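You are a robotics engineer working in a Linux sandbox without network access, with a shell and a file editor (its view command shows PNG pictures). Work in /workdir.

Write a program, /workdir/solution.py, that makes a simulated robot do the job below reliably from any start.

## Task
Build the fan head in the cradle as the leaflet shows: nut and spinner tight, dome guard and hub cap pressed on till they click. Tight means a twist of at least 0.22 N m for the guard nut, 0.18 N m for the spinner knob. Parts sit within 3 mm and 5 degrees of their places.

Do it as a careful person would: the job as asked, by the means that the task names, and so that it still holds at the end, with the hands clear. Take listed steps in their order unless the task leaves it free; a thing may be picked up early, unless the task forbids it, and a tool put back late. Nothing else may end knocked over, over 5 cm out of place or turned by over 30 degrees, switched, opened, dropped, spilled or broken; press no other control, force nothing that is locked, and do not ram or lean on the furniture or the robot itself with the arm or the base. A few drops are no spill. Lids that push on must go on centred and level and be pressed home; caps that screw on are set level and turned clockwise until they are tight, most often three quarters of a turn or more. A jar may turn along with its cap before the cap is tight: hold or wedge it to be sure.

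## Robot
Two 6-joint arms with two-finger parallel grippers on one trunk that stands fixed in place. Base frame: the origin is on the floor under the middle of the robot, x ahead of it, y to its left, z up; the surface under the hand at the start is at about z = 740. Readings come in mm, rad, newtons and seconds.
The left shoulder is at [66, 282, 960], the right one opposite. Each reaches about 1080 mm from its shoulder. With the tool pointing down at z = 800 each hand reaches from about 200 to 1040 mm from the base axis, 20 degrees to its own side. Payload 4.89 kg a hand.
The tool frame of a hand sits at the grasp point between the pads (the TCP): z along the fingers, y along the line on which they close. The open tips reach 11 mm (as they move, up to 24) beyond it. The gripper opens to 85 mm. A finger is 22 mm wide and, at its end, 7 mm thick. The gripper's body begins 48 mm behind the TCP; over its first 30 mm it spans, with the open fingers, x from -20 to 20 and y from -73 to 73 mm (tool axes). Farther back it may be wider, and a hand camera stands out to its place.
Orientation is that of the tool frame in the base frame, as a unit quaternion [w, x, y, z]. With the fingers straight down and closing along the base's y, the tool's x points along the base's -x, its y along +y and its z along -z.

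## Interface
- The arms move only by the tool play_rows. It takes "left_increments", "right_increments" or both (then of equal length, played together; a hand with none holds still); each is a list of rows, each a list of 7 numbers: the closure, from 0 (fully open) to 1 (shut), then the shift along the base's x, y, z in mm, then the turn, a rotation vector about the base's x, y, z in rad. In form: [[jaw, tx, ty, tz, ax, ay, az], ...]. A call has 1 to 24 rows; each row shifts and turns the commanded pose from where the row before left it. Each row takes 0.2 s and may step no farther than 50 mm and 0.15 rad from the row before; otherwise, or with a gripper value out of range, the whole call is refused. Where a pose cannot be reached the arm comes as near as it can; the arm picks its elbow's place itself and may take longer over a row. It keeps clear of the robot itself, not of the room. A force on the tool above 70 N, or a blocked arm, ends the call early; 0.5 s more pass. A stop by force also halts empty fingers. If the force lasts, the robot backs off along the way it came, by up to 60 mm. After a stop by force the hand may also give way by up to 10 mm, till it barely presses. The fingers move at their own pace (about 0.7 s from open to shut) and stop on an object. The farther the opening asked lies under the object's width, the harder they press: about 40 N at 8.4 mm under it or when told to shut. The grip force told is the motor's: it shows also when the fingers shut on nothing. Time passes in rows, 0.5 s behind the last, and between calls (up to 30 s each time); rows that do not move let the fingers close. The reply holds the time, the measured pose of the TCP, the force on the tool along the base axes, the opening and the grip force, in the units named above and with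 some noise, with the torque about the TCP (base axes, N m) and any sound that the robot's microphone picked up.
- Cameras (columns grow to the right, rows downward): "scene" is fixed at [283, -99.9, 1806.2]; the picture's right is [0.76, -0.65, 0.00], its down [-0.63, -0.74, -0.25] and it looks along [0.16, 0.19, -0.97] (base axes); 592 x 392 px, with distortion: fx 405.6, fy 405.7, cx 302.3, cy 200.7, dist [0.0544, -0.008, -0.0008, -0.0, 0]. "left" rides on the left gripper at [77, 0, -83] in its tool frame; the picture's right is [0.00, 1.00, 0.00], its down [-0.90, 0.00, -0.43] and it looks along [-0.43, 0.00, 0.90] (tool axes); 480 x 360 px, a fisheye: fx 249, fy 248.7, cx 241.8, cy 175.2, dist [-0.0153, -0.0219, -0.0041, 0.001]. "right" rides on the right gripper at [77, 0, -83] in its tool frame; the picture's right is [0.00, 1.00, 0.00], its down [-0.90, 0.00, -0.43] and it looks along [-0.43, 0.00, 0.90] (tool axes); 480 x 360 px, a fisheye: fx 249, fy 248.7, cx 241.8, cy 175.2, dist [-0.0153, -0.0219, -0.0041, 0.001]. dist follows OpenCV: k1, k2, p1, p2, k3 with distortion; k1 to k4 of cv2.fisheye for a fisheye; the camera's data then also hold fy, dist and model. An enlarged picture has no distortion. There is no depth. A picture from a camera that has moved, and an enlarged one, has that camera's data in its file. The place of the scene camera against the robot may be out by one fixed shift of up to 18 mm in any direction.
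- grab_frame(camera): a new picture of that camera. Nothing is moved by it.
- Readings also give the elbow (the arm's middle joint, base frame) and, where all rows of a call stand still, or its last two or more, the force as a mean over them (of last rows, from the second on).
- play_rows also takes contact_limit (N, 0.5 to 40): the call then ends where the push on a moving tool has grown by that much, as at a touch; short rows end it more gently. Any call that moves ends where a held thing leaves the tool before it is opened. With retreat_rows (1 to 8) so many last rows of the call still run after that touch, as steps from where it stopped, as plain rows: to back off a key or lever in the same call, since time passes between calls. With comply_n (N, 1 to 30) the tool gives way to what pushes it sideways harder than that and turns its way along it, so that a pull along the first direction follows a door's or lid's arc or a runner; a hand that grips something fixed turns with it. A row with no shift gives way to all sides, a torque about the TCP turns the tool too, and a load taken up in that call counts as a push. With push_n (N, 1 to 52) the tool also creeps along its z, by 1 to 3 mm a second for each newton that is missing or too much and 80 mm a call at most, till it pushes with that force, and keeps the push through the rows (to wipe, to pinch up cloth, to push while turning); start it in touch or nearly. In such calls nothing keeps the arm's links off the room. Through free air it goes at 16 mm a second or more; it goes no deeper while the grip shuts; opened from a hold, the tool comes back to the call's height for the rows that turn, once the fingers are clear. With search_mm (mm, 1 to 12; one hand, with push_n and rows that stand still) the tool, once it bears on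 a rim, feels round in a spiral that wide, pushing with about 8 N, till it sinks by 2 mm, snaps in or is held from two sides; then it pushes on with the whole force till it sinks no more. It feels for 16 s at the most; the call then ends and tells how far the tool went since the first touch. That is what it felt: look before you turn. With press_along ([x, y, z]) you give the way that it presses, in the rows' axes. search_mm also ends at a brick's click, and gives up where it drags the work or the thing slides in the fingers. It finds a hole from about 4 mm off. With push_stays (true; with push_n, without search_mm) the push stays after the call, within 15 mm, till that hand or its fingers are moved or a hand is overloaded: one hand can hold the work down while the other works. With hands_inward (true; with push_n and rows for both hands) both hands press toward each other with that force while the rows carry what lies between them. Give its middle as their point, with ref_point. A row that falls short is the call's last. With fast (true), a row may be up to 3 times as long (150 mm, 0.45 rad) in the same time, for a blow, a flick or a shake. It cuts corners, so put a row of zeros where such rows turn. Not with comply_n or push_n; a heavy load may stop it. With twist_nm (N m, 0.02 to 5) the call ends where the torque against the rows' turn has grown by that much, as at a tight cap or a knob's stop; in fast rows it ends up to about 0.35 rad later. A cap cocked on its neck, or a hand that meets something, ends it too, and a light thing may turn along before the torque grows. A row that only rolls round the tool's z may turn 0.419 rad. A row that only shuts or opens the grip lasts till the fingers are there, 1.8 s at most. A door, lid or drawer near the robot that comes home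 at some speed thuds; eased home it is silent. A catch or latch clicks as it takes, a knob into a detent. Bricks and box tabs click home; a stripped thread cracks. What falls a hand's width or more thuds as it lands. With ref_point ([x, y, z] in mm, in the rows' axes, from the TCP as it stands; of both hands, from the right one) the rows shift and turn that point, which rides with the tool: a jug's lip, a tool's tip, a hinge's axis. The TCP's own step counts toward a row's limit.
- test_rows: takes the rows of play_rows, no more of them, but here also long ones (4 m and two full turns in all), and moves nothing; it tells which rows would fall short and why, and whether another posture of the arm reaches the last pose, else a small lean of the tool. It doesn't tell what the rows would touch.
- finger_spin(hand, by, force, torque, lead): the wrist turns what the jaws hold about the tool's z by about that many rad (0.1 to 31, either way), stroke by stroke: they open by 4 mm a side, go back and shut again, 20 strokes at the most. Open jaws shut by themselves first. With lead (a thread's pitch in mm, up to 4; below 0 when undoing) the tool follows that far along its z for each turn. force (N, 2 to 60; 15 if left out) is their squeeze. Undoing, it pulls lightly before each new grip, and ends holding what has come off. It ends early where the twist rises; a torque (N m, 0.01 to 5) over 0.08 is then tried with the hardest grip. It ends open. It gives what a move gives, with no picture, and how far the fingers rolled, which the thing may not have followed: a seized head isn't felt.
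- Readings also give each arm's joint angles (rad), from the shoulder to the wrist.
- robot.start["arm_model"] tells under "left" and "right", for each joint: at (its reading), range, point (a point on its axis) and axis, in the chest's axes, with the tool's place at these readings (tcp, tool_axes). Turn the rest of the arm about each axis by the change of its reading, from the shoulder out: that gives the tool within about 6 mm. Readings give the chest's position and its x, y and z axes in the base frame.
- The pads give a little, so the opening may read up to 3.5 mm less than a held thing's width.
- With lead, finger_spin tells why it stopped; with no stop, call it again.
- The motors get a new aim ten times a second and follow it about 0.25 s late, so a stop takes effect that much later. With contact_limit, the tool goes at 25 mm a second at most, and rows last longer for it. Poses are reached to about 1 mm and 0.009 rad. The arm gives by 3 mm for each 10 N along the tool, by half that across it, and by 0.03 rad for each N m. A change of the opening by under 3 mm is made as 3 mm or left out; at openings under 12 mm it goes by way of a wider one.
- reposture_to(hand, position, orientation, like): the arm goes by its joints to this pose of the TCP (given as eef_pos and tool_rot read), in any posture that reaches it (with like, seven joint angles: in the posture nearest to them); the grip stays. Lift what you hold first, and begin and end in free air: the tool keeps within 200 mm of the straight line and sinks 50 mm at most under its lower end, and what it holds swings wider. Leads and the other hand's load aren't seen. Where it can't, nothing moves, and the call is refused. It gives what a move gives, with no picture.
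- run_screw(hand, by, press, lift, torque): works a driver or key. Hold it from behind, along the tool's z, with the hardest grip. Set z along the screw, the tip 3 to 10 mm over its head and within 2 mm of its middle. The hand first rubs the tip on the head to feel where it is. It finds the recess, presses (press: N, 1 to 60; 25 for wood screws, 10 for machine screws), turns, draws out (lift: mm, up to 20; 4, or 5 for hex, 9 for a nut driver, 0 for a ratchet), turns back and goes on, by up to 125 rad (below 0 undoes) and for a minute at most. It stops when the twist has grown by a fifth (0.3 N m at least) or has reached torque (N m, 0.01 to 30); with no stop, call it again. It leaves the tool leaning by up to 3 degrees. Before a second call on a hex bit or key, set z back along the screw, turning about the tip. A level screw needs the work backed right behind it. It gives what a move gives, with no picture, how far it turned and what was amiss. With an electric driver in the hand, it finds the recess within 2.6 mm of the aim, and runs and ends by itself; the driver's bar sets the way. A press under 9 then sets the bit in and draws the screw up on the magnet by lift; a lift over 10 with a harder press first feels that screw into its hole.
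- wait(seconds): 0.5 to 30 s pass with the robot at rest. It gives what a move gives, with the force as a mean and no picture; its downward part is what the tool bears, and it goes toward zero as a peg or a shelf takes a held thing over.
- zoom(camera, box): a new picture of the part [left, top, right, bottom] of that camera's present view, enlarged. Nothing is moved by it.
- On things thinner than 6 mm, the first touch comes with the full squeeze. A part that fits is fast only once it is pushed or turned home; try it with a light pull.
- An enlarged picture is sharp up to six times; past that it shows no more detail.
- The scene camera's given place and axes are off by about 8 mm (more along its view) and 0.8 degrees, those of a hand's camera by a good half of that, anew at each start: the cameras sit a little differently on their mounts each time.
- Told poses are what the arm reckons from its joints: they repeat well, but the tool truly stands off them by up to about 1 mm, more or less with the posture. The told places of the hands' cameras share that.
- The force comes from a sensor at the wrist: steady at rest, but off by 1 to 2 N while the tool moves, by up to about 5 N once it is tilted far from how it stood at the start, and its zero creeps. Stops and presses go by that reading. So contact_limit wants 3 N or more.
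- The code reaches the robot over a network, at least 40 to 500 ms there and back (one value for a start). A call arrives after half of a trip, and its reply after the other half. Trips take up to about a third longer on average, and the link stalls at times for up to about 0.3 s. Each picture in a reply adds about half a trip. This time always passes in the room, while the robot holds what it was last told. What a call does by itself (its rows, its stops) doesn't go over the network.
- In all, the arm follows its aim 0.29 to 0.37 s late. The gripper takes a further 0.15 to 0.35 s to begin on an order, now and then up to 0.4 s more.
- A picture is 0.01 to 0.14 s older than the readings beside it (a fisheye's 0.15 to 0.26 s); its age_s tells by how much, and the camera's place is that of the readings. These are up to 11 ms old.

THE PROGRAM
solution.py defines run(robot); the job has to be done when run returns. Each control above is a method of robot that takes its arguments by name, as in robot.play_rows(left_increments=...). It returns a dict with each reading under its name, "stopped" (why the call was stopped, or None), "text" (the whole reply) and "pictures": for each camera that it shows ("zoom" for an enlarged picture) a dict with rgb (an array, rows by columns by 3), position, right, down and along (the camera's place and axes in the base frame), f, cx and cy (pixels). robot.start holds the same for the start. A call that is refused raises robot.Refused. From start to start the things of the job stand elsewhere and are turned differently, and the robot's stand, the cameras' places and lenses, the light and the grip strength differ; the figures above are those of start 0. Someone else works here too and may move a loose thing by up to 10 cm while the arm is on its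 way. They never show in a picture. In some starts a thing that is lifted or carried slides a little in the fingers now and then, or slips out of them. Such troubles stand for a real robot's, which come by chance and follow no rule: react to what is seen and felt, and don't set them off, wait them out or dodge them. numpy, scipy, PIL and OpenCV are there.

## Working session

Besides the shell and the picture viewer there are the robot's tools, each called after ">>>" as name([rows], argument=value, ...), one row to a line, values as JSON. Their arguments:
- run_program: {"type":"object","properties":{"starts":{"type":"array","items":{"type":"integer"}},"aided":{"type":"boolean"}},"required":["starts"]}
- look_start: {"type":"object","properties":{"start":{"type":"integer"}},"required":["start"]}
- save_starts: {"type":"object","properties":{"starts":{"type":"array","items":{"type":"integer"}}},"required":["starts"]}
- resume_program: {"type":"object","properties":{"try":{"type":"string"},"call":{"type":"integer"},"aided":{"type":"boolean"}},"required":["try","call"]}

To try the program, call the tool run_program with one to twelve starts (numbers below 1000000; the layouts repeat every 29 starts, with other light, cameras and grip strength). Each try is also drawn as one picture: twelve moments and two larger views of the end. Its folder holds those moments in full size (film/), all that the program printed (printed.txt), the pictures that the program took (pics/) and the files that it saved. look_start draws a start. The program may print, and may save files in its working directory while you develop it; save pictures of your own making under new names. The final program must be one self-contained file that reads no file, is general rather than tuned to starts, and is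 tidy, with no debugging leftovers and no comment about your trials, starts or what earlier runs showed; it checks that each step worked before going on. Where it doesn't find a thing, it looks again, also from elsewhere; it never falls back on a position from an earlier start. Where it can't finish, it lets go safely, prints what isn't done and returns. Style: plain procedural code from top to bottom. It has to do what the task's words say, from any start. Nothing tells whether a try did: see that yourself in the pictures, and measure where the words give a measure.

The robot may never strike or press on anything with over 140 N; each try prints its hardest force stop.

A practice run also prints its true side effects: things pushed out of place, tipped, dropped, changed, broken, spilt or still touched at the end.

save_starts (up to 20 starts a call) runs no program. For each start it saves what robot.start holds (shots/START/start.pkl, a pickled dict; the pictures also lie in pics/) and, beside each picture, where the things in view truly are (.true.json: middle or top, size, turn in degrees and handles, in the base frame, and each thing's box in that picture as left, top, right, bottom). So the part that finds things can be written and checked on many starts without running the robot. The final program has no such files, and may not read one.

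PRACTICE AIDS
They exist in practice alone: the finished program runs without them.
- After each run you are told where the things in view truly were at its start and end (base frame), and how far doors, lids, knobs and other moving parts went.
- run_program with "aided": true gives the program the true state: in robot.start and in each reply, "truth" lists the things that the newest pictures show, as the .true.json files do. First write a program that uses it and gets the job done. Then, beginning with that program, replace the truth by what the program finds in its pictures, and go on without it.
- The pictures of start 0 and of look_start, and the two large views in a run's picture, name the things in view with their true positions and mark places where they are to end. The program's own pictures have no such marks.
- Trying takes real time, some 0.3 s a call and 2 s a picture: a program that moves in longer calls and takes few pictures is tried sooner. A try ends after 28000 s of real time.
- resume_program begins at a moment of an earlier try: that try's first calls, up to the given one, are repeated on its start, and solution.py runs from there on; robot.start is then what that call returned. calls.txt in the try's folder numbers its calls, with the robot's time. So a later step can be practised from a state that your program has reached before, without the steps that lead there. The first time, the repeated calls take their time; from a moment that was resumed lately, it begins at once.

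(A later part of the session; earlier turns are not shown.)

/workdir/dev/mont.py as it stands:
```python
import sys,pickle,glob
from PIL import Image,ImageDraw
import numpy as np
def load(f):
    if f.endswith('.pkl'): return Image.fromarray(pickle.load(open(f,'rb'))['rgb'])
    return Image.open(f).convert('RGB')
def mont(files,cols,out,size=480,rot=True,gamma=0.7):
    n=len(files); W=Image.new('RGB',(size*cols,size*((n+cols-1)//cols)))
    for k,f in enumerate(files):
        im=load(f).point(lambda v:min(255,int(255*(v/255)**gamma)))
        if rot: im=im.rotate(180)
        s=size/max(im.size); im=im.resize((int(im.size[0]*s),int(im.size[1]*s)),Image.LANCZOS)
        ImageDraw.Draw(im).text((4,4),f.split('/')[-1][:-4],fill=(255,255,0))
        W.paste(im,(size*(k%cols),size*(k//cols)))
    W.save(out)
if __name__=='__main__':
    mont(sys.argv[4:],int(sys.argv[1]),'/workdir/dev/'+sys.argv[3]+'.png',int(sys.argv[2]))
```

>>> run_program(starts=[29,30,31,32,33,34,35,36,37,38,39,40])

```text
start 29: the program ran to its end; ended at 27 s after 20 calls; force stops 0; side effects: none; picture: runs/022_start29/film.png
truly, at the start (base frame, mm): fan motor middle [297.0, 148.0, 797.0], turned 149.0 degrees; bowl guard middle [477.0, 260.0, 759.0], turned -166.0 degrees; fan impeller middle [311.0, -207.0, 754.0], turned -37.0 degrees; guard nut middle [308.0, 288.0, 746.0], turned -143.0 degrees; spinner knob middle [509.0, 89.0, 748.0], turned 122.0 degrees; dome guard middle [551.0, -219.0, 769.0], turned -57.0 degrees; hub cap middle [365.0, 62.0, 746.0], turned 141.0 degrees; blue plug middle [485.0, 471.0, 747.0], turned -90.0 degrees; wiring chart middle [821.0, 700.0, 908.0], turned -90.0 degrees; leaflet middle [808.0, 19.0, 873.0], turned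 -91.0 degrees; green plug middle [430.0, 471.0, 747.0], turned -90.0 degrees
truly, at the end (base frame, mm): fan motor middle [297.0, 148.0, 797.0], turned 149.0 degrees; bowl guard middle [477.0, 260.0, 759.0], turned -166.0 degrees; fan impeller middle [311.0, -207.0, 754.0], turned -37.0 degrees; guard nut middle [308.0, 288.0, 746.0], turned -143.0 degrees; spinner knob middle [509.0, 89.0, 748.0], turned 122.0 degrees; dome guard middle [551.0, -219.0, 769.0], turned -57.0 degrees; hub cap middle [365.0, 62.0, 746.0], turned 141.0 degrees; red plug middle [375.0, 459.0, 747.0], turned -90.0 degrees; green plug middle [430.0, 471.0, 747.0], turned -90.0 degrees; blue plug middle [485.0, 471.0, 747.0], turned -90.0 degrees
 t=6.3 p=[ 429.8 -230.6 1100.1] yaw=-0.0 z=[ 0.004  0.    -1.   ] F=[0.6, -0.5, -0.2] T=[0.08, 0.1, -0.01] w=85.3 g=0.1 
 t=8.4 p=[ 580.4 -230.1 1100.5] yaw=-0.0 z=[-0.002  0.    -1.   ] F=[-0.4, -0.1, -0.1] T=[0.0, -0.05, -0.01] w=85.3 g=0.1 
 t=10.8 p=[5.7980e+02 3.0000e-01 1.1001e+03] yaw=-0.0 z=[ 0.    -0.004 -1.   ] F=[0.0, -0.2, 0.0] T=[0.04, -0.01, -0.01] w=85.3 g=0.0 
 t=13.1 p=[ 4.2930e+02 -6.0000e-01  1.1002e+03] yaw=-0.0 z=[ 0.002  0.    -1.   ] F=[0.1, -0.3, 0.0] T=[0.04, 0.02, -0.01] w=85.3 g=0.0 
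 t=16.6 p=[ 399.8 -449.9 1100.1] yaw=-0.0 z=[ 0.002  0.006 -1.   ] F=[0.2, -0.2, -0.6] T=[0.01, 0.04, -0.01] w=85.3 g=0.1 
 t=17.9 p=[ 429.9  419.8 1100.3] yaw=-0.1 z=[-0.002  0.004 -1.   ] F=[0.0, 0.3, 0.2] T=[-0.08, 0.01, 0.0] w=85.3 g=0.0 
 t=20.1 p=[ 579.7  420.4 1100.4] yaw=-0.1 z=[-0.002  0.002 -1.   ] F=[-0.1, 0.1, 0.2] T=[-0.04, -0.01, -0.01] w=85.3 g=0.0 
 t=23.2 p=[ 580.5  201.4 1100.2] yaw=-0.1 z=[ 0.  0. -1.] F=[0.3, -0.3, 0.0] T=[0.02, 0.05, 0.0] w=85.3 g=0.0 
 t=26.1 p=[ 430.1  199.3 1100. ] yaw=-0.1 z=[ 0.     0.002 -1.   ] F=[0.4, 0.1, 0.0] T=[-0.02, 0.06, -0.01] w=85.3 g=0.1

start 30: the program ran to its end; ended at 24 s after 20 calls; force stops 0; side effects: none; picture: runs/022_start30/film.png
truly, at the start (base frame, mm): fan motor middle [627.0, -21.0, 797.0], turned -133.0 degrees; bowl guard middle [475.0, 205.0, 759.0], turned -89.0 degrees; fan impeller middle [367.0, -209.0, 754.0], turned 134.0 degrees; guard nut middle [439.0, -74.0, 746.0], turned 105.0 degrees; spinner knob middle [425.0, 83.0, 748.0], turned 99.0 degrees; dome guard middle [610.0, -271.0, 769.0], turned -93.0 degrees; hub cap middle [520.0, -105.0, 746.0], turned 70.0 degrees; blue plug middle [535.0, 471.0, 747.0], turned -90.0 degrees; green plug middle [480.0, 471.0, 747.0], turned -90.0 degrees; red plug middle [425.0, 459.0, 747.0], turned -90.0 degrees; yellow plug middle [370.0, 459.0, 747.0], turned -90.0 degrees; leaflet middle [858.0, -58.0, 873.0], turned -85.0 degrees
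truly, at the end (base frame, mm): fan motor middle [627.0, -21.0, 797.0], turned -133.0 degrees; bowl guard middle [475.0, 205.0, 759.0], turned -89.0 degrees; fan impeller middle [367.0, -209.0, 754.0], turned 134.0 degrees; guard nut middle [439.0, -74.0, 746.0], turned 105.0 degrees; spinner knob middle [425.0, 83.0, 748.0], turned 99.0 degrees; dome guard middle [610.0, -271.0, 769.0], turned -93.0 degrees; hub cap middle [520.0, -105.0, 746.0], turned 70.0 degrees; red plug middle [425.0, 459.0, 747.0], turned -90.0 degrees; yellow plug middle [370.0, 459.0, 747.0], turned -90.0 degrees; green plug middle [480.0, 471.0, 747.0], turned -90.0 degrees
 t=5.9 p=[ 429.8 -229.6 1100.4] yaw=0.0 z=[ 0.004 -0.004 -1.   ] F=[-0.5, -0.6, -0.3] T=[0.09, -0.06, 0.0] w=85.2 g=0.0 
 t=7.7 p=[ 580.4 -230.1 1100.1] yaw=-0.0 z=[-0.002 -0.002 -1.   ] F=[-0.1, 0.2, -0.3] T=[-0.04, -0.02, 0.0] w=85.2 g=0.0 
 t=10.0 p=[ 5.7980e+02 -2.0000e-01  1.0998e+03] yaw=-0.0 z=[ 0.    -0.002 -1.   ] F=[-0.2, -1.2, -0.1] T=[0.18, -0.05, 0.0] w=85.2 g=0.1 
 t=11.8 p=[ 4.2950e+02 -4.0000e-01  1.0995e+03] yaw=-0.0 z=[ 0.004  0.    -1.   ] F=[0.9, -0.4, 0.0] T=[0.08, 0.13, 0.0] w=85.2 g=0.1 
 t=15.0 p=[ 399.9 -449.7 1099.8] yaw=-0.0 z=[ 0.002  0.004 -1.   ] F=[0.5, -0.3, -0.4] T=[0.05, 0.06, -0.01] w=85.2 g=0.1 
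 t=16.1 p=[ 430.   419.6 1100.2] yaw=-0.0 z=[ 0.     0.004 -1.   ] F=[0.0, 0.7, -0.3] T=[-0.1, -0.02, 0.0] w=85.2 g=0.2 
 t=17.9 p=[ 580.1  419.7 1100.4] yaw=0.0 z=[-0.002  0.002 -1.   ] F=[-0.8, 0.2, 0.7] T=[-0.04, -0.11, 0.02] w=85.2 g=0.0 
 t=20.8 p=[ 579.8  200.6 1100.1] yaw=-0.0 z=[ 0.002  0.    -1.   ] F=[-0.3, 0.5, 0.1] T=[-0.06, -0.06, 0.01] w=85.2 g=0.1 
 t=23.4 p=[ 430.6  200.1 1099.9] yaw=-0.0 z=[ 0.002  0.    -1.   ] F=[-0.3, 0.5, 0.0] T=[-0.09, -0.04, -0.01] w=85.2 g=0.1

start 31: the program ran to its end; ended at 23 s after 20 calls; force stops 0; side effects: none; picture: runs/022_start31/film.png
truly, at the start (base frame, mm): fan motor middle [391.0, 339.0, 797.0], turned 44.0 degrees; bowl guard middle [609.0, 319.0, 759.0], turned -82.0 degrees; fan impeller middle [386.0, -53.0, 754.0], turned 83.0 degrees; guard nut middle [405.0, 221.0, 746.0], turned -173.0 degrees; spinner knob middle [455.0, 118.0, 748.0], turned -75.0 degrees; dome guard middle [575.0, -108.0, 769.0], turned -78.0 degrees; hub cap middle [430.0, -166.0, 746.0], turned -168.0 degrees; blue plug middle [535.0, 571.0, 747.0], turned -90.0 degrees; leaflet middle [865.0, 29.0, 873.0], turned -88.0 degrees; green plug middle [480.0, 571.0, 747.0], turned -90.0 degrees; red plug middle [425.0, 559.0, 747.0], turned -90.0 degrees
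truly, at the end (base frame, mm): fan motor middle [391.0, 339.0, 797.0], turned 44.0 degrees; bowl guard middle [609.0, 319.0, 759.0], turned -82.0 degrees; fan impeller middle [386.0, -53.0, 754.0], turned 83.0 degrees; guard nut middle [405.0, 221.0, 746.0], turned -173.0 degrees; spinner knob middle [455.0, 118.0, 748.0], turned -75.0 degrees; dome guard middle [575.0, -108.0, 769.0], turned -78.0 degrees; hub cap middle [430.0, -166.0, 746.0], turned -168.0 degrees
 t=6.3 p=[ 430.2 -229.9 1099.8] yaw=-0.0 z=[ 0.004  0.002 -1.   ] F=[-1.0, 0.5, 0.3] T=[-0.08, -0.12, 0.01] w=85.1 g=0.0 
 t=7.9 p=[ 580.2 -229.7 1100.2] yaw=-0.0 z=[-0.002 -0.002 -1.   ] F=[-1.1, 0.1, -0.3] T=[-0.04, -0.17, -0.02] w=85.1 g=0.1 
 t=10.8 p=[ 5.8020e+02 -8.0000e-01  1.1003e+03] yaw=-0.0 z=[ 0.  0. -1.] F=[-1.1, -0.2, 0.0] T=[0.03, -0.14, -0.01] w=85.1 g=0.1 
 t=13.2 p=[4.2970e+02 5.0000e-01 1.0997e+03] yaw=-0.0 z=[ 0.  0. -1.] F=[-0.2, 0.7, 0.0] T=[-0.1, -0.04, -0.02] w=85.1 g=0.0 
 t=16.2 p=[ 400.3 -449.  1100.2] yaw=-0.0 z=[ 0.002  0.004 -1.   ] F=[-1.5, 0.3, -0.5] T=[-0.08, -0.2, 0.0] w=85.1 g=0.0 
 t=17.4 p=[ 430.7  419.8 1099.9] yaw=0.0 z=[-0.002  0.002 -1.   ] F=[0.4, -0.1, 0.0] T=[0.0, 0.06, 0.0] w=85.1 g=0.1 
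 t=19.1 p=[ 580.   420.1 1099.6] yaw=-0.0 z=[ 0.  0. -1.] F=[-0.2, 0.1, -0.1] T=[-0.02, -0.02, -0.01] w=85.1 g=0.0 
 t=20.9 p=[ 580.   199.9 1099.7] yaw=-0.0 z=[ 0.     0.004 -1.   ] F=[-0.3, -0.1, 0.5] T=[0.02, -0.03, 0.0] w=85.1 g=0.0 
 t=22.5 p=[ 429.4  200.3 1100.1] yaw=-0.0 z=[ 0.004  0.    -1.   ] F=[0.6, -0.2, 0.3] T=[0.04, 0.1, 0.0] w=85.1 g=0.1

start 32: the program ran to its end; ended at 25 s after 20 calls; force stops 0; side effects: none; picture: runs/022_start32/film.png
truly, at the start (base frame, mm): fan motor middle [467.0, 108.0, 797.0], turned 109.0 degrees; bowl guard middle [611.0, 277.0, 759.0], turned 89.0 degrees; fan impeller middle [428.0, -46.0, 754.0], turned -18.0 degrees; guard nut middle [401.0, 193.0, 746.0], turned -169.0 degrees; spinner knob middle [418.0, 435.0, 748.0], turned -54.0 degrees; dome guard middle [654.0, -65.0, 769.0], turned -53.0 degrees; hub cap middle [681.0, 106.0, 746.0], turned 83.0 degrees; red plug middle [475.0, 609.0, 747.0], turned -90.0 degrees; green plug middle [530.0, 621.0, 747.0], turned -90.0 degrees; blue plug middle [585.0, 621.0, 747.0], turned -90.0 degrees; yellow plug middle [420.0, 609.0, 747.0], turned -90.0 degrees; leaflet middle [907.0, 68.0, 873.0], turned -87.0 degrees
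truly, at the end (base frame, mm): fan motor middle [467.0, 108.0, 797.0], turned 109.0 degrees; bowl guard middle [611.0, 277.0, 759.0], turned 89.0 degrees; fan impeller middle [428.0, -46.0, 754.0], turned -18.0 degrees; guard nut middle [401.0, 193.0, 746.0], turned -169.0 degrees; spinner knob middle [418.0, 435.0, 748.0], turned -54.0 degrees; dome guard middle [654.0, -65.0, 769.0], turned -53.0 degrees; hub cap middle [681.0, 106.0, 746.0], turned 83.0 degrees
 t=6.5 p=[ 429.6 -230.  1100.2] yaw=-0.0 z=[ 0.004  0.004 -1.   ] F=[0.2, 0.5, -0.1] T=[-0.08, 0.04, -0.02] w=85.1 g=0.1 
 t=8.6 p=[ 580.1 -229.8 1099.8] yaw=0.1 z=[-0.004 -0.    -1.   ] F=[0.5, 0.6, -0.3] T=[-0.07, 0.06, 0.0] w=85.1 g=0.1 
 t=11.0 p=[5.7920e+02 3.0000e-01 1.0999e+03] yaw=-0.0 z=[ 0.    -0.004 -1.   ] F=[0.5, 0.0, -0.4] T=[0.02, 0.04, -0.01] w=85.1 g=0.2 
 t=13.1 p=[ 4.3010e+02 -1.0000e-01  1.0994e+03] yaw=-0.0 z=[ 0.002  0.    -1.   ] F=[0.0, 0.4, -0.5] T=[-0.04, 0.01, -0.01] w=85.1 g=0.0 
 t=16.6 p=[ 400.  -450.  1099.6] yaw=0.1 z=[-0.     0.004 -1.   ] F=[0.6, 0.1, -0.3] T=[-0.01, 0.11, -0.02] w=85.1 g=0.1 
 t=17.9 p=[ 429.7  419.7 1100.5] yaw=0.0 z=[-0.002  0.002 -1.   ] F=[0.3, 0.0, -0.4] T=[-0.03, 0.04, -0.01] w=85.1 g=0.1 
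 t=20.1 p=[ 580.5  420.1 1099.5] yaw=-0.1 z=[-0.002  0.    -1.   ] F=[-0.2, 0.0, -0.1] T=[-0.02, -0.03, -0.02] w=85.1 g=0.0 
 t=22.4 p=[ 579.9  199.3 1100.5] yaw=0.0 z=[-0.002  0.004 -1.   ] F=[0.0, 0.5, -0.1] T=[-0.1, 0.01, -0.02] w=85.1 g=0.0 
 t=24.4 p=[ 429.8  200.5 1100.3] yaw=-0.0 z=[ 0.002  0.    -1.   ] F=[0.0, 0.1, -0.3] T=[-0.02, 0.02, -0.01] w=85.1 g=0.1

start 33: the program ran to its end; ended at 27 s after 20 calls; force stops 0; side effects: none; picture: runs/022_start33/film.png
truly, at the start (base frame, mm): fan motor middle [269.0, 282.0, 797.0], turned -101.0 degrees; bowl guard middle [466.0, 223.0, 759.0], turned -17.0 degrees; fan impeller middle [287.0, 6.0, 754.0], turned -81.0 degrees; guard nut middle [356.0, 397.0, 746.0], turned 43.0 degrees; spinner knob middle [547.0, 76.0, 748.0], turned 139.0 degrees; dome guard middle [531.0, -133.0, 769.0], turned -90.0 degrees; hub cap middle [411.0, -3.0, 746.0], turned -18.0 degrees; leaflet middle [770.0, 77.0, 873.0], turned -91.0 degrees; blue plug middle [435.0, 571.0, 747.0], turned -90.0 degrees; green plug middle [380.0, 571.0, 747.0], turned -90.0 degrees; wiring chart middle [771.0, 800.0, 908.0], turned -90.0 degrees; red plug middle [325.0, 559.0, 747.0], turned -90.0 degrees
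truly, at the end (base frame, mm): fan motor middle [269.0, 282.0, 797.0], turned -101.0 degrees; bowl guard middle [466.0, 223.0, 759.0], turned -17.0 degrees; fan impeller middle [287.0, 6.0, 754.0], turned -81.0 degrees; guard nut middle [356.0, 397.0, 746.0], turned 43.0 degrees; spinner knob middle [547.0, 76.0, 748.0], turned 139.0 degrees; dome guard middle [531.0, -133.0, 769.0], turned -90.0 degrees; hub cap middle [411.0, -3.0, 746.0], turned -18.0 degrees; leaflet middle [770.0, 77.0, 873.0], turned -91.0 degrees
 t=6.0 p=[ 430.5 -230.1 1099.5] yaw=-0.0 z=[ 0.002  0.002 -1.   ] F=[0.1, 0.2, 0.4] T=[0.0, 0.03, 0.01] w=85.2 g=0.1 
 t=7.9 p=[ 580.6 -230.5 1099.5] yaw=0.1 z=[-0.004 -0.    -1.   ] F=[-0.3, 0.2, 0.0] T=[-0.03, -0.05, 0.0] w=85.2 g=0.0 
 t=11.1 p=[5.803e+02 2.000e-01 1.100e+03] yaw=0.1 z=[ 0.  0. -1.] F=[0.1, 0.1, 0.2] T=[0.0, 0.02, 0.02] w=85.2 g=0.0 
 t=13.9 p=[4.3060e+02 3.0000e-01 1.0999e+03] yaw=0.1 z=[-0.002 -0.    -1.   ] F=[0.0, -0.2, -0.2] T=[0.04, 0.02, 0.03] w=85.2 g=0.1 
 t=17.2 p=[ 400. -449. 1100.] yaw=0.1 z=[-0.     0.006 -1.   ] F=[0.5, 0.3, -0.1] T=[-0.06, 0.1, 0.01] w=85.2 g=0.1 
 t=18.4 p=[ 429.7  419.4 1099.9] yaw=0.1 z=[-0.     0.004 -1.   ] F=[-0.3, 0.8, 0.0] T=[-0.11, -0.06, -0.01] w=85.2 g=0.0 
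 t=21.2 p=[ 579.8  420.8 1100.6] yaw=0.1 z=[ 0.002  0.    -1.   ] F=[-0.2, 0.1, 0.2] T=[-0.03, -0.04, -0.01] w=85.2 g=0.1 
 t=24.2 p=[ 580.4  200.8 1100. ] yaw=0.1 z=[ 0.002  0.    -1.   ] F=[-0.3, 0.2, -0.2] T=[-0.03, -0.05, 0.0] w=85.2 g=0.0 
 t=27.0 p=[ 431.1  199.5 1099.8] yaw=-0.5 z=[-0.008  0.    -1.   ] F=[-0.4, 0.1, 0.3] T=[-0.01, -0.08, 0.0] w=85.2 g=0.0

start 34: the program ran to its end; ended at 28 s after 20 calls; force stops 0; side effects: none; picture: runs/022_start34/film.png
truly, at the start (base frame, mm): fan motor middle [333.0, 160.0, 797.0], turned 147.0 degrees; bowl guard middle [374.0, 429.0, 759.0], turned -155.0 degrees; fan impeller middle [291.0, 38.0, 754.0], turned -88.0 degrees; guard nut middle [438.0, 265.0, 746.0], turned 55.0 degrees; spinner knob middle [548.0, 197.0, 748.0], turned -157.0 degrees; dome guard middle [462.0, -75.0, 769.0], turned -91.0 degrees; hub cap middle [283.0, -126.0, 746.0], turned 141.0 degrees; leaflet middle [710.0, 265.0, 873.0], turned -91.0 degrees; blue plug middle [435.0, 671.0, 747.0], turned -90.0 degrees; green plug middle [380.0, 671.0, 747.0], turned -90.0 degrees; red plug middle [325.0, 659.0, 747.0], turned -90.0 degrees; yellow plug middle [270.0, 659.0, 747.0], turned -90.0 degrees
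truly, at the end (base frame, mm): fan motor middle [333.0, 160.0, 797.0], turned 147.0 degrees; bowl guard middle [374.0, 429.0, 759.0], turned -155.0 degrees; fan impeller middle [291.0, 38.0, 754.0], turned -88.0 degrees; guard nut middle [438.0, 265.0, 746.0], turned 55.0 degrees; spinner knob middle [548.0, 197.0, 748.0], turned -157.0 degrees; dome guard middle [462.0, -75.0, 769.0], turned -91.0 degrees; hub cap middle [283.0, -126.0, 746.0], turned 141.0 degrees; leaflet middle [710.0, 265.0, 873.0], turned -91.0 degrees
 t=6.3 p=[ 429.2 -230.3 1099.7] yaw=-0.0 z=[ 0.004  0.002 -1.   ] F=[0.3, 0.6, -0.3] T=[-0.07, 0.06, -0.01] w=85.1 g=0.0 
 t=8.3 p=[ 580.4 -229.3 1099.8] yaw=-0.0 z=[-0.004  0.    -1.   ] F=[-0.3, 0.8, -0.2] T=[-0.12, -0.06, 0.01] w=85.1 g=0.1 
 t=11.5 p=[ 5.8010e+02 -9.0000e-01  1.1007e+03] yaw=-0.0 z=[-0.002  0.    -1.   ] F=[0.4, -0.2, -0.6] T=[0.03, 0.09, 0.01] w=85.1 g=0.0 
 t=14.4 p=[4.3040e+02 7.0000e-01 1.0994e+03] yaw=-0.0 z=[-0.002  0.    -1.   ] F=[0.1, 0.3, -1.3] T=[-0.05, 0.02, 0.01] w=85.1 g=0.1 
 t=17.8 p=[ 400.8 -448.8 1099.1] yaw=-0.0 z=[ 0.     0.006 -1.   ] F=[0.2, 0.8, 0.1] T=[-0.12, 0.05, 0.0] w=85.1 g=0.1 
 t=19.0 p=[ 430.4  419.4 1099.8] yaw=0.0 z=[-0.002  0.004 -1.   ] F=[0.4, 0.6, 0.6] T=[-0.1, 0.04, -0.01] w=85.1 g=0.1 
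 t=21.9 p=[ 579.5  420.  1101.1] yaw=-0.0 z=[ 0.  0. -1.] F=[-0.4, 0.6, -0.4] T=[-0.09, -0.07, 0.0] w=85.1 g=0.0 
 t=25.0 p=[ 580.7  201.1 1099.6] yaw=-0.0 z=[ 0.  0. -1.] F=[-0.3, 0.7, 1.0] T=[-0.1, -0.06, 0.01] w=85.1 g=0.1 
 t=27.8 p=[ 430.1  199.6 1099.5] yaw=-0.0 z=[ 0.  0. -1.] F=[-0.3, -0.1, -0.2] T=[0.02, -0.04, 0.01] w=85.1 g=0.1

start 35: the program ran to its end; ended at 26 s after 20 calls; force stops 0; side effects: none; picture: runs/022_start35/film.png
truly, at the start (base frame, mm): fan motor middle [348.0, 146.0, 797.0], turned -180.0 degrees; bowl guard middle [521.0, 137.0, 759.0], turned 147.0 degrees; fan impeller middle [347.0, -122.0, 754.0], turned -165.0 degrees; guard nut middle [327.0, 62.0, 746.0], turned 134.0 degrees; spinner knob middle [449.0, 329.0, 748.0], turned 134.0 degrees; dome guard middle [562.0, -202.0, 769.0], turned -84.0 degrees; hub cap middle [390.0, -289.0, 746.0], turned -160.0 degrees; leaflet middle [795.0, -114.0, 873.0], turned -91.0 degrees; blue plug middle [535.0, 471.0, 747.0], turned -90.0 degrees; green plug middle [480.0, 471.0, 747.0], turned -90.0 degrees; red plug middle [425.0, 459.0, 747.0], turned -90.0 degrees; yellow plug middle [370.0, 459.0, 747.0], turned -90.0 degrees
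truly, at the end (base frame, mm): fan motor middle [348.0, 146.0, 797.0], turned -180.0 degrees; bowl guard middle [521.0, 137.0, 759.0], turned 147.0 degrees; fan impeller middle [347.0, -122.0, 754.0], turned -165.0 degrees; guard nut middle [327.0, 62.0, 746.0], turned 134.0 degrees; spinner knob middle [449.0, 329.0, 748.0], turned 134.0 degrees; dome guard middle [562.0, -202.0, 769.0], turned -84.0 degrees; hub cap middle [390.0, -289.0, 746.0], turned -160.0 degrees; red plug middle [425.0, 459.0, 747.0], turned -90.0 degrees; yellow plug middle [370.0, 459.0, 747.0], turned -90.0 degrees; green plug middle [480.0, 471.0, 747.0], turned -90.0 degrees
 t=8.0 p=[ 429.6 -230.7 1099.8] yaw=0.0 z=[ 0.002 -0.002 -1.   ] F=[0.2, -0.3, -0.1] T=[0.07, 0.03, -0.01] w=85.1 g=0.0 
 t=9.8 p=[ 579.4 -230.1 1099.8] yaw=-0.0 z=[-0.004  0.    -1.   ] F=[-0.1, 0.3, -0.1] T=[-0.04, -0.03, -0.01] w=85.1 g=0.1 
 t=12.1 p=[5.7940e+02 3.0000e-01 1.1003e+03] yaw=-0.0 z=[ 0.    -0.004 -1.   ] F=[0.1, -0.2, -0.2] T=[0.04, -0.01, -0.02] w=85.1 g=0.1 
 t=13.9 p=[ 4.2980e+02 -8.0000e-01  1.1001e+03] yaw=-0.0 z=[ 0.002  0.    -1.   ] F=[0.4, -0.4, 0.0] T=[0.07, 0.06, 0.0] w=85.1 g=0.0 
 t=17.1 p=[ 399.4 -450.1 1099.9] yaw=-0.0 z=[ 0.     0.004 -1.   ] F=[0.4, 0.3, 0.3] T=[-0.04, 0.06, 0.0] w=85.1 g=0.1 
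 t=18.3 p=[ 430.3  420.1 1100. ] yaw=0.1 z=[-0.002  0.002 -1.   ] F=[0.3, 0.3, 0.0] T=[-0.06, 0.06, 0.02] w=85.1 g=0.1 
 t=21.1 p=[ 579.   420.4 1100.5] yaw=0.1 z=[ 0.  0. -1.] F=[0.5, -0.4, -0.4] T=[0.04, 0.05, 0.01] w=85.1 g=0.0 
 t=24.0 p=[ 580.2  200.2 1100.6] yaw=0.1 z=[ 0.  0. -1.] F=[-0.1, -0.1, 0.7] T=[0.0, -0.03, 0.02] w=85.1 g=0.1 
 t=26.0 p=[ 430.5  200.3 1099.9] yaw=0.1 z=[ 0.002  0.    -1.   ] F=[0.8, -0.2, 0.9] T=[0.03, 0.1, 0.0] w=85.1 g=0.0

start 36: the program ran to its end; ended at 25 s after 20 calls; force stops 0; side effects: none; picture: runs/022_start36/film.png
truly, at the start (base frame, mm): fan motor middle [329.0, 198.0, 797.0], turned 23.0 degrees; bowl guard middle [366.0, 347.0, 759.0], turned 104.0 degrees; fan impeller middle [288.0, -83.0, 754.0], turned 132.0 degrees; guard nut middle [276.0, 111.0, 746.0], turned -89.0 degrees; spinner knob middle [511.0, 91.0, 748.0], turned -47.0 degrees; dome guard middle [482.0, -190.0, 769.0], turned -89.0 degrees; hub cap middle [307.0, -241.0, 746.0], turned 88.0 degrees; leaflet middle [715.0, -47.0, 873.0], turned -92.0 degrees; blue plug middle [435.0, 521.0, 747.0], turned -90.0 degrees; green plug middle [380.0, 521.0, 747.0], turned -90.0 degrees
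truly, at the end (base frame, mm): fan motor middle [329.0, 198.0, 797.0], turned 23.0 degrees; bowl guard middle [366.0, 347.0, 759.0], turned 104.0 degrees; fan impeller middle [288.0, -83.0, 754.0], turned 132.0 degrees; guard nut middle [276.0, 111.0, 746.0], turned -89.0 degrees; spinner knob middle [511.0, 91.0, 748.0], turned -47.0 degrees; dome guard middle [482.0, -190.0, 769.0], turned -89.0 degrees; hub cap middle [307.0, -241.0, 746.0], turned 88.0 degrees
 t=6.5 p=[ 429.9 -230.1 1100.3] yaw=0.0 z=[ 0.004 -0.002 -1.   ] F=[0.1, -0.5, -0.2] T=[0.08, 0.01, 0.0] w=85.0 g=0.0 
 t=8.4 p=[ 580.3 -230.5 1099.9] yaw=-0.0 z=[-0.002  0.    -1.   ] F=[-0.5, 0.0, 0.3] T=[0.01, -0.07, -0.01] w=85.0 g=0.0 
 t=11.6 p=[ 5.7990e+02 -2.0000e-01  1.1001e+03] yaw=-0.0 z=[ 0.  0. -1.] F=[0.1, -0.4, -0.1] T=[0.05, 0.0, -0.01] w=85.0 g=0.1 
 t=14.3 p=[4.3040e+02 4.0000e-01 1.1004e+03] yaw=-0.0 z=[ 0.  0. -1.] F=[-0.3, -0.8, 0.0] T=[0.13, -0.05, 0.0] w=85.0 g=0.0 
 t=17.6 p=[ 400.2 -449.2 1099.7] yaw=-0.0 z=[ 0.002  0.004 -1.   ] F=[-0.3, -0.6, 0.7] T=[0.08, -0.04, 0.0] w=85.0 g=0.0 
 t=18.9 p=[ 429.8  419.7 1099.9] yaw=-0.0 z=[ 0.  0. -1.] F=[0.4, 0.9, 0.1] T=[-0.13, 0.06, -0.01] w=85.0 g=0.1 
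 t=20.8 p=[ 580.2  419.5 1099.8] yaw=-0.0 z=[-0.004  0.    -1.   ] F=[0.6, 0.5, -0.6] T=[-0.1, 0.07, 0.01] w=85.0 g=0.1 
 t=22.9 p=[ 579.3  199.4 1100. ] yaw=0.1 z=[-0.002  0.004 -1.   ] F=[0.3, 1.0, -0.4] T=[-0.15, 0.03, 0.0] w=85.0 g=0.1 
 t=24.8 p=[ 430.4  200.3 1099.5] yaw=0.1 z=[ 0.004  0.    -1.   ] F=[0.0, 0.7, 0.2] T=[-0.09, -0.01, 0.0] w=85.0 g=0.1

start 37: the program ran to its end; ended at 24 s after 20 calls; force stops 0; side effects: none; picture: runs/022_start37/film.png
truly, at the start (base frame, mm): fan motor middle [570.0, 140.0, 797.0], turned -99.0 degrees; bowl guard middle [548.0, 366.0, 759.0], turned -159.0 degrees; fan impeller middle [352.0, -70.0, 754.0], turned -70.0 degrees; guard nut middle [406.0, 59.0, 746.0], turned -77.0 degrees; spinner knob middle [452.0, 142.0, 748.0], turned 9.0 degrees; dome guard middle [542.0, -113.0, 769.0], turned -86.0 degrees; hub cap middle [320.0, -208.0, 746.0], turned -174.0 degrees; leaflet middle [772.0, 9.0, 873.0], turned -96.0 degrees
truly, at the end (base frame, mm): fan motor middle [570.0, 140.0, 797.0], turned -99.0 degrees; bowl guard middle [548.0, 366.0, 759.0], turned -159.0 degrees; fan impeller middle [352.0, -70.0, 754.0], turned -70.0 degrees; guard nut middle [406.0, 59.0, 746.0], turned -77.0 degrees; spinner knob middle [452.0, 142.0, 748.0], turned 9.0 degrees; dome guard middle [542.0, -113.0, 769.0], turned -86.0 degrees; hub cap middle [320.0, -208.0, 746.0], turned -174.0 degrees
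 t=6.8 p=[ 430.  -230.2 1100.1] yaw=-0.0 z=[ 0.002  0.    -1.   ] F=[-0.3, 0.0, 0.1] T=[-0.01, -0.01, 0.0] w=85.0 g=0.2 
 t=8.4 p=[ 580.2 -229.9 1100.1] yaw=-0.0 z=[-0.002  0.    -1.   ] F=[-0.4, -0.3, 0.3] T=[0.03, -0.04, -0.02] w=85.0 g=0.1 
 t=10.5 p=[5.7990e+02 3.0000e-01 1.1002e+03] yaw=-0.0 z=[ 0.    -0.002 -1.   ] F=[-0.1, 0.1, 0.3] T=[0.0, 0.01, -0.02] w=85.0 g=0.0 
 t=12.2 p=[ 4.3010e+02 -4.0000e-01  1.0995e+03] yaw=-0.0 z=[ 0.004  0.    -1.   ] F=[0.2, 0.2, 0.5] T=[-0.01, 0.05, 0.0] w=85.0 g=0.2 
 t=15.2 p=[ 400.5 -449.3 1099.6] yaw=-0.0 z=[ 0.002  0.004 -1.   ] F=[-0.3, 0.0, 0.5] T=[0.0, -0.01, 0.0] w=85.0 g=0.0 
 t=16.4 p=[ 430.2  419.9 1100.3] yaw=0.0 z=[-0.002  0.002 -1.   ] F=[0.0, 0.2, -0.5] T=[-0.03, 0.0, 0.0] w=85.0 g=0.1 
 t=18.9 p=[ 580.2  420.  1099.9] yaw=-0.0 z=[ 0.  0. -1.] F=[-0.3, 0.0, -0.3] T=[-0.01, -0.05, -0.01] w=85.0 g=0.1 
 t=21.7 p=[ 580.4  200.3 1100.7] yaw=-0.0 z=[ 0.  0. -1.] F=[0.0, 0.7, -0.2] T=[-0.1, -0.01, -0.01] w=85.0 g=0.1 
 t=23.4 p=[ 430.2  200.3 1100.1] yaw=-0.0 z=[ 0.004  0.    -1.   ] F=[0.0, 0.3, -0.2] T=[-0.03, 0.02, -0.01] w=85.0 g=0.1

start 38: the program ran to its end; ended at 29 s after 20 calls; force stops 0; side effects: none; picture: runs/022_start38/film.png
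truly, at the start (base frame, mm): fan motor middle [435.0, 303.0, 797.0], turned -147.0 degrees; bowl guard middle [636.0, 318.0, 759.0], turned -83.0 degrees; fan impeller middle [433.0, 139.0, 754.0], turned 132.0 degrees; guard nut middle [481.0, 386.0, 746.0], turned 66.0 degrees; spinner knob middle [647.0, 60.0, 748.0], turned 90.0 degrees; dome guard middle [572.0, -122.0, 769.0], turned 24.0 degrees; hub cap middle [406.0, -75.0, 746.0], turned -162.0 degrees; leaflet middle [884.0, 59.0, 873.0], turned -94.0 degrees; blue plug middle [585.0, 621.0, 747.0], turned -90.0 degrees; green plug middle [530.0, 621.0, 747.0], turned -90.0 degrees; red plug middle [475.0, 609.0, 747.0], turned -90.0 degrees; yellow plug middle [420.0, 609.0, 747.0], turned -90.0 degrees
truly, at the end (base frame, mm): fan motor middle [435.0, 303.0, 797.0], turned -147.0 degrees; bowl guard middle [636.0, 318.0, 759.0], turned -83.0 degrees; fan impeller middle [433.0, 139.0, 754.0], turned 132.0 degrees; guard nut middle [481.0, 386.0, 746.0], turned 66.0 degrees; spinner knob middle [647.0, 60.0, 748.0], turned 90.0 degrees; dome guard middle [572.0, -122.0, 769.0], turned 24.0 degrees; hub cap middle [406.0, -75.0, 746.0], turned -162.0 degrees
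 t=7.6 p=[ 429.9 -230.4 1099.8] yaw=-0.0 z=[ 0.004  0.004 -1.   ] F=[0.6, -0.2, 0.6] T=[0.03, 0.09, -0.01] w=85.2 g=0.1 
 t=10.2 p=[ 580.3 -230.1 1100. ] yaw=-0.0 z=[ 0.  0. -1.] F=[-0.7, -0.6, 0.3] T=[0.08, -0.1, 0.0] w=85.2 g=0.0 
 t=13.1 p=[5.7980e+02 4.0000e-01 1.1001e+03] yaw=-0.0 z=[ 0.    -0.002 -1.   ] F=[0.1, -0.6, -0.2] T=[0.09, 0.01, 0.0] w=85.2 g=0.1 
 t=15.6 p=[ 4.3000e+02 -5.0000e-01  1.1002e+03] yaw=-0.0 z=[ 0.004  0.002 -1.   ] F=[0.6, 0.3, 0.4] T=[-0.04, 0.1, -0.02] w=85.2 g=0.0 
 t=19.5 p=[ 399.8 -450.3 1100. ] yaw=0.1 z=[-0.002  0.006 -1.   ] F=[0.3, 0.5, -0.2] T=[-0.08, 0.07, -0.03] w=85.2 g=0.1 
 t=20.9 p=[ 429.7  420.2 1100. ] yaw=0.1 z=[-0.002  0.002 -1.   ] F=[0.0, 0.3, -0.2] T=[-0.06, 0.0, 0.02] w=85.2 g=0.0 
 t=23.4 p=[ 580.   420.2 1100. ] yaw=-0.0 z=[-0.004  0.    -1.   ] F=[-0.7, -0.2, -0.7] T=[0.01, -0.1, 0.0] w=85.2 g=0.1 
 t=26.2 p=[ 579.7  200.  1100.2] yaw=-0.0 z=[ 0.     0.002 -1.   ] F=[-0.2, -0.2, -0.2] T=[0.03, -0.02, 0.01] w=85.2 g=0.0 
 t=28.6 p=[ 429.4  199.7 1099.6] yaw=-0.0 z=[ 0.004  0.    -1.   ] F=[0.1, -0.1, 0.1] T=[0.03, 0.02, 0.0] w=85.2 g=0.1

start 39: the program ran to its end; ended at 24 s after 20 calls; force stops 0; side effects: none; picture: runs/022_start39/film.png
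truly, at the start (base frame, mm): fan motor middle [386.0, 264.0, 797.0], turned -117.0 degrees; bowl guard middle [577.0, 291.0, 759.0], turned 51.0 degrees; fan impeller middle [388.0, -49.0, 754.0], turned 83.0 degrees; guard nut middle [432.0, 126.0, 746.0], turned 80.0 degrees; spinner knob middle [354.0, -247.0, 748.0], turned 180.0 degrees; dome guard middle [595.0, -121.0, 769.0], turned 64.0 degrees; hub cap middle [356.0, -187.0, 746.0], turned -85.0 degrees; leaflet middle [845.0, 84.0, 873.0], turned -85.0 degrees
truly, at the end (base frame, mm): fan motor middle [386.0, 264.0, 797.0], turned -117.0 degrees; bowl guard middle [577.0, 291.0, 759.0], turned 51.0 degrees; fan impeller middle [388.0, -49.0, 754.0], turned 83.0 degrees; guard nut middle [432.0, 126.0, 746.0], turned 80.0 degrees; spinner knob middle [354.0, -247.0, 748.0], turned 180.0 degrees; dome guard middle [595.0, -121.0, 769.0], turned 64.0 degrees; hub cap middle [356.0, -187.0, 746.0], turned -85.0 degrees
 t=6.7 p=[ 429.3 -229.6 1099.7] yaw=-0.0 z=[ 0.004  0.    -1.   ] F=[-0.1, 0.0, -0.1] T=[0.03, -0.02, 0.0] w=85.1 g=0.1 
 t=8.7 p=[ 580.  -229.8 1099.9] yaw=-0.0 z=[-0.004  0.    -1.   ] F=[0.1, -0.5, -0.4] T=[0.06, -0.01, 0.02] w=85.1 g=0.2 
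 t=11.2 p=[5.7970e+02 6.0000e-01 1.0999e+03] yaw=-0.0 z=[ 0.    -0.004 -1.   ] F=[0.7, -0.4, -0.2] T=[0.08, 0.08, 0.0] w=85.1 g=0.1 
 t=13.1 p=[ 4.3020e+02 -3.0000e-01  1.1003e+03] yaw=-0.0 z=[ 0.002  0.    -1.   ] F=[0.5, 0.1, -0.6] T=[-0.01, 0.08, 0.0] w=85.1 g=0.2 
 t=16.5 p=[ 399.6 -449.7 1100.3] yaw=-0.0 z=[ 0.002  0.006 -1.   ] F=[0.6, -0.2, -0.2] T=[0.03, 0.06, 0.01] w=85.1 g=0.1 
 t=17.7 p=[ 430.1  420.4 1099.9] yaw=-0.0 z=[ 0.     0.004 -1.   ] F=[0.5, 0.3, 0.1] T=[-0.07, 0.07, 0.0] w=85.1 g=0.1 
 t=19.7 p=[ 580.6  420.  1099.7] yaw=0.0 z=[-0.006  0.002 -1.   ] F=[-0.3, -0.4, 0.3] T=[0.03, -0.06, 0.02] w=85.1 g=0.1 
 t=21.8 p=[ 579.4  199.4 1099.3] yaw=0.0 z=[-0.002  0.004 -1.   ] F=[0.3, 0.4, 0.1] T=[-0.07, 0.03, -0.01] w=85.1 g=0.1 
 t=23.8 p=[ 429.9  200.4 1100.4] yaw=-0.0 z=[ 0.002  0.    -1.   ] F=[0.0, 0.5, 0.7] T=[-0.05, 0.0, 0.01] w=85.1 g=0.1

start 40: the program ran to its end; ended at 28 s after 20 calls; force stops 0; side effects: none; picture: runs/022_start40/film.png
truly, at the start (base frame, mm): fan motor middle [369.0, 167.0, 797.0], turned -156.0 degrees; bowl guard middle [567.0, 248.0, 759.0], turned 125.0 degrees; fan impeller middle [416.0, -40.0, 754.0], turned -86.0 degrees; guard nut middle [449.0, 82.0, 746.0], turned 32.0 degrees; spinner knob middle [643.0, 34.0, 748.0], turned 151.0 degrees; dome guard middle [598.0, -130.0, 769.0], turned -84.0 degrees; hub cap middle [450.0, -175.0, 746.0], turned 29.0 degrees; leaflet middle [822.0, 86.0, 873.0], turned -85.0 degrees; blue plug middle [535.0, 571.0, 747.0], turned -90.0 degrees; green plug middle [480.0, 571.0, 747.0], turned -90.0 degrees; red plug middle [425.0, 559.0, 747.0], turned -90.0 degrees; yellow plug middle [370.0, 559.0, 747.0], turned -90.0 degrees
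truly, at the end (base frame, mm): fan motor middle [369.0, 167.0, 797.0], turned -156.0 degrees; bowl guard middle [567.0, 248.0, 759.0], turned 125.0 degrees; fan impeller middle [416.0, -40.0, 754.0], turned -86.0 degrees; guard nut middle [449.0, 82.0, 746.0], turned 32.0 degrees; spinner knob middle [643.0, 34.0, 748.0], turned 151.0 degrees; dome guard middle [598.0, -130.0, 769.0], turned -84.0 degrees; hub cap middle [450.0, -175.0, 746.0], turned 29.0 degrees
 t=6.7 p=[ 429.5 -229.8 1100.4] yaw=0.0 z=[ 0.004 -0.002 -1.   ] F=[-0.5, 0.1, 0.4] T=[-0.01, -0.03, -0.01] w=85.2 g=0.0 
 t=8.7 p=[ 580.2 -230.  1100. ] yaw=-0.0 z=[-0.004  0.    -1.   ] F=[-0.3, -0.2, 0.6] T=[0.02, -0.05, 0.0] w=85.2 g=0.0 
 t=11.9 p=[ 5.8040e+02 -7.0000e-01  1.1004e+03] yaw=-0.0 z=[ 0.  0. -1.] F=[0.1, -0.1, 0.5] T=[0.02, 0.03, -0.01] w=85.2 g=0.1 
 t=14.7 p=[4.3060e+02 1.0000e+00 1.1001e+03] yaw=-0.0 z=[ 0.  0. -1.] F=[0.8, -0.4, 0.2] T=[0.07, 0.12, 0.0] w=85.2 g=0.0 
 t=18.0 p=[ 400.2 -448.5 1100.5] yaw=-0.0 z=[ 0.002  0.004 -1.   ] F=[0.1, 0.2, 0.0] T=[-0.04, 0.03, -0.01] w=85.2 g=0.0 
 t=19.3 p=[ 430.3  419.6 1100.1] yaw=0.0 z=[-0.002  0.004 -1.   ] F=[0.0, -0.2, 0.4] T=[0.0, 0.01, 0.01] w=85.2 g=0.1 
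 t=22.2 p=[ 580.2  419.9 1099.5] yaw=-0.0 z=[ 0.  0. -1.] F=[-0.2, 0.1, 0.2] T=[-0.03, -0.03, 0.0] w=85.2 g=0.0 
 t=25.2 p=[ 579.9  201.  1100.7] yaw=-0.0 z=[ 0.  0. -1.] F=[-0.3, -0.3, -0.2] T=[0.03, -0.04, 0.0] w=85.2 g=0.1 
 t=28.1 p=[ 430.   198.8 1099.3] yaw=-0.0 z=[ 0.  0. -1.] F=[0.1, -0.1, 0.2] T=[0.0, 0.01, 0.01] w=85.2 g=0.0
```

```bash
cd /workdir; python3 dev/mont.py 4 480 m1 runs/022_start30/l[0-3].pkl runs/022_start30/r[0-3].pkl runs/022_start3{1,3,4,7}/r3.pkl
```

```text
(no output)
```

View /workdir/dev/m1.png

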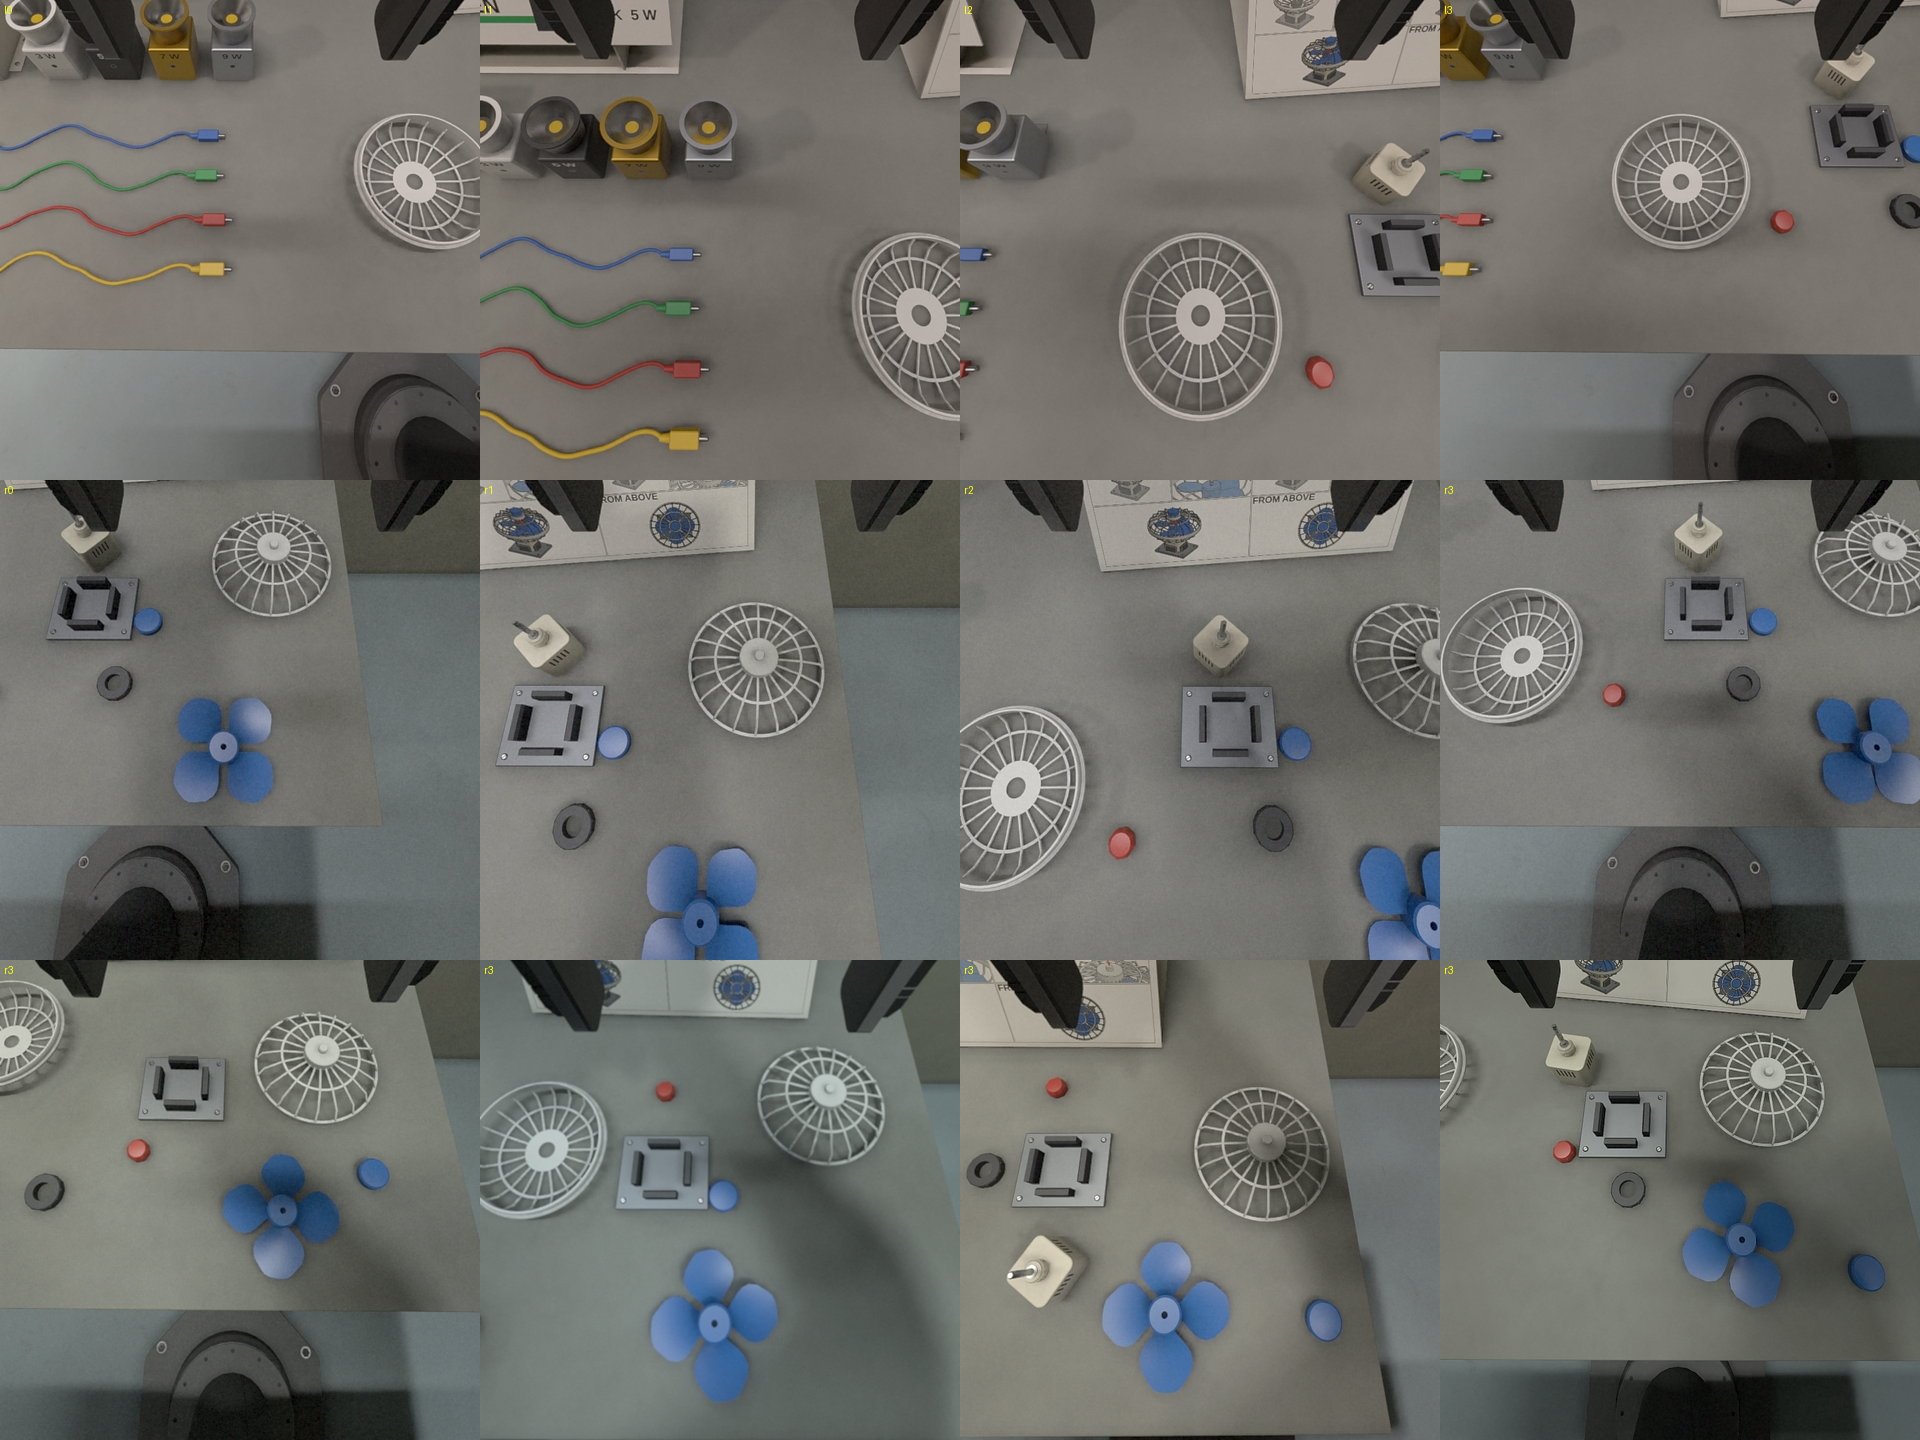

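```bash
cd /workdir; ls runs/009_start0/*.pkl runs/01[0-9]_start0/*.pkl runs/021_start0/*.pkl | tr '\n' ' '
```

```text
runs/009_start0/bowl_grip.pkl runs/009_start0/bowl_held.pkl runs/009_start0/bowl_over.pkl runs/009_start0/bowl_pre.pkl runs/009_start0/motor_above.pkl runs/009_start0/motor_held.pkl runs/009_start0/w1.pkl runs/009_start0/w2.pkl runs/009_start0/w3.pkl runs/009_start0/watch_3.pkl runs/010_start0/nut_down.pkl runs/010_start0/nut_held.pkl runs/010_start0/nut_over.pkl runs/010_start0/nut_spin.pkl runs/010_start0/w0.pkl runs/010_start0/w1.pkl runs/010_start0/w2.pkl runs/010_start0/w3.pkl runs/012_start0/guard_nut_held.pkl runs/012_start0/nut_down.pkl runs/012_start0/nut_over.pkl runs/012_start0/nut_spin.pkl runs/012_start0/w2.pkl runs/012_start0/w3.pkl runs/013_start0/nut_spin.pkl runs/014_start0/nut_spin.pkl runs/016_start0/fan_impeller_held.pkl runs/016_start0/imp_down.pkl runs/016_start0/imp_over.pkl runs/016_start0/under.pkl runs/016_start0/w0.pkl runs/016_start0/w1.pkl runs/016_start0/watch_3.pkl runs/017_start0/sp_down.pkl runs/017_start0/sp_over.pkl runs/017_start0/sp_spin.pkl runs/017_start0/spinner_knob_held.pkl runs/017_start0/w0.pkl runs/017_start0/w1.pkl runs/018_start0/sp_down.pkl runs/018_start0/sp_spin.pkl runs/018_start0/spinner_knob_held.pkl runs/019_start0/sp_done.pkl runs/019_start0/sp_spin.pkl runs/021_start0/cap_down.pkl runs/021_start0/cap_on.pkl runs/021_start0/cap_pushed.pkl runs/021_start0/dome_on.pkl runs/021_start0/hub_cap_held.pkl 
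```

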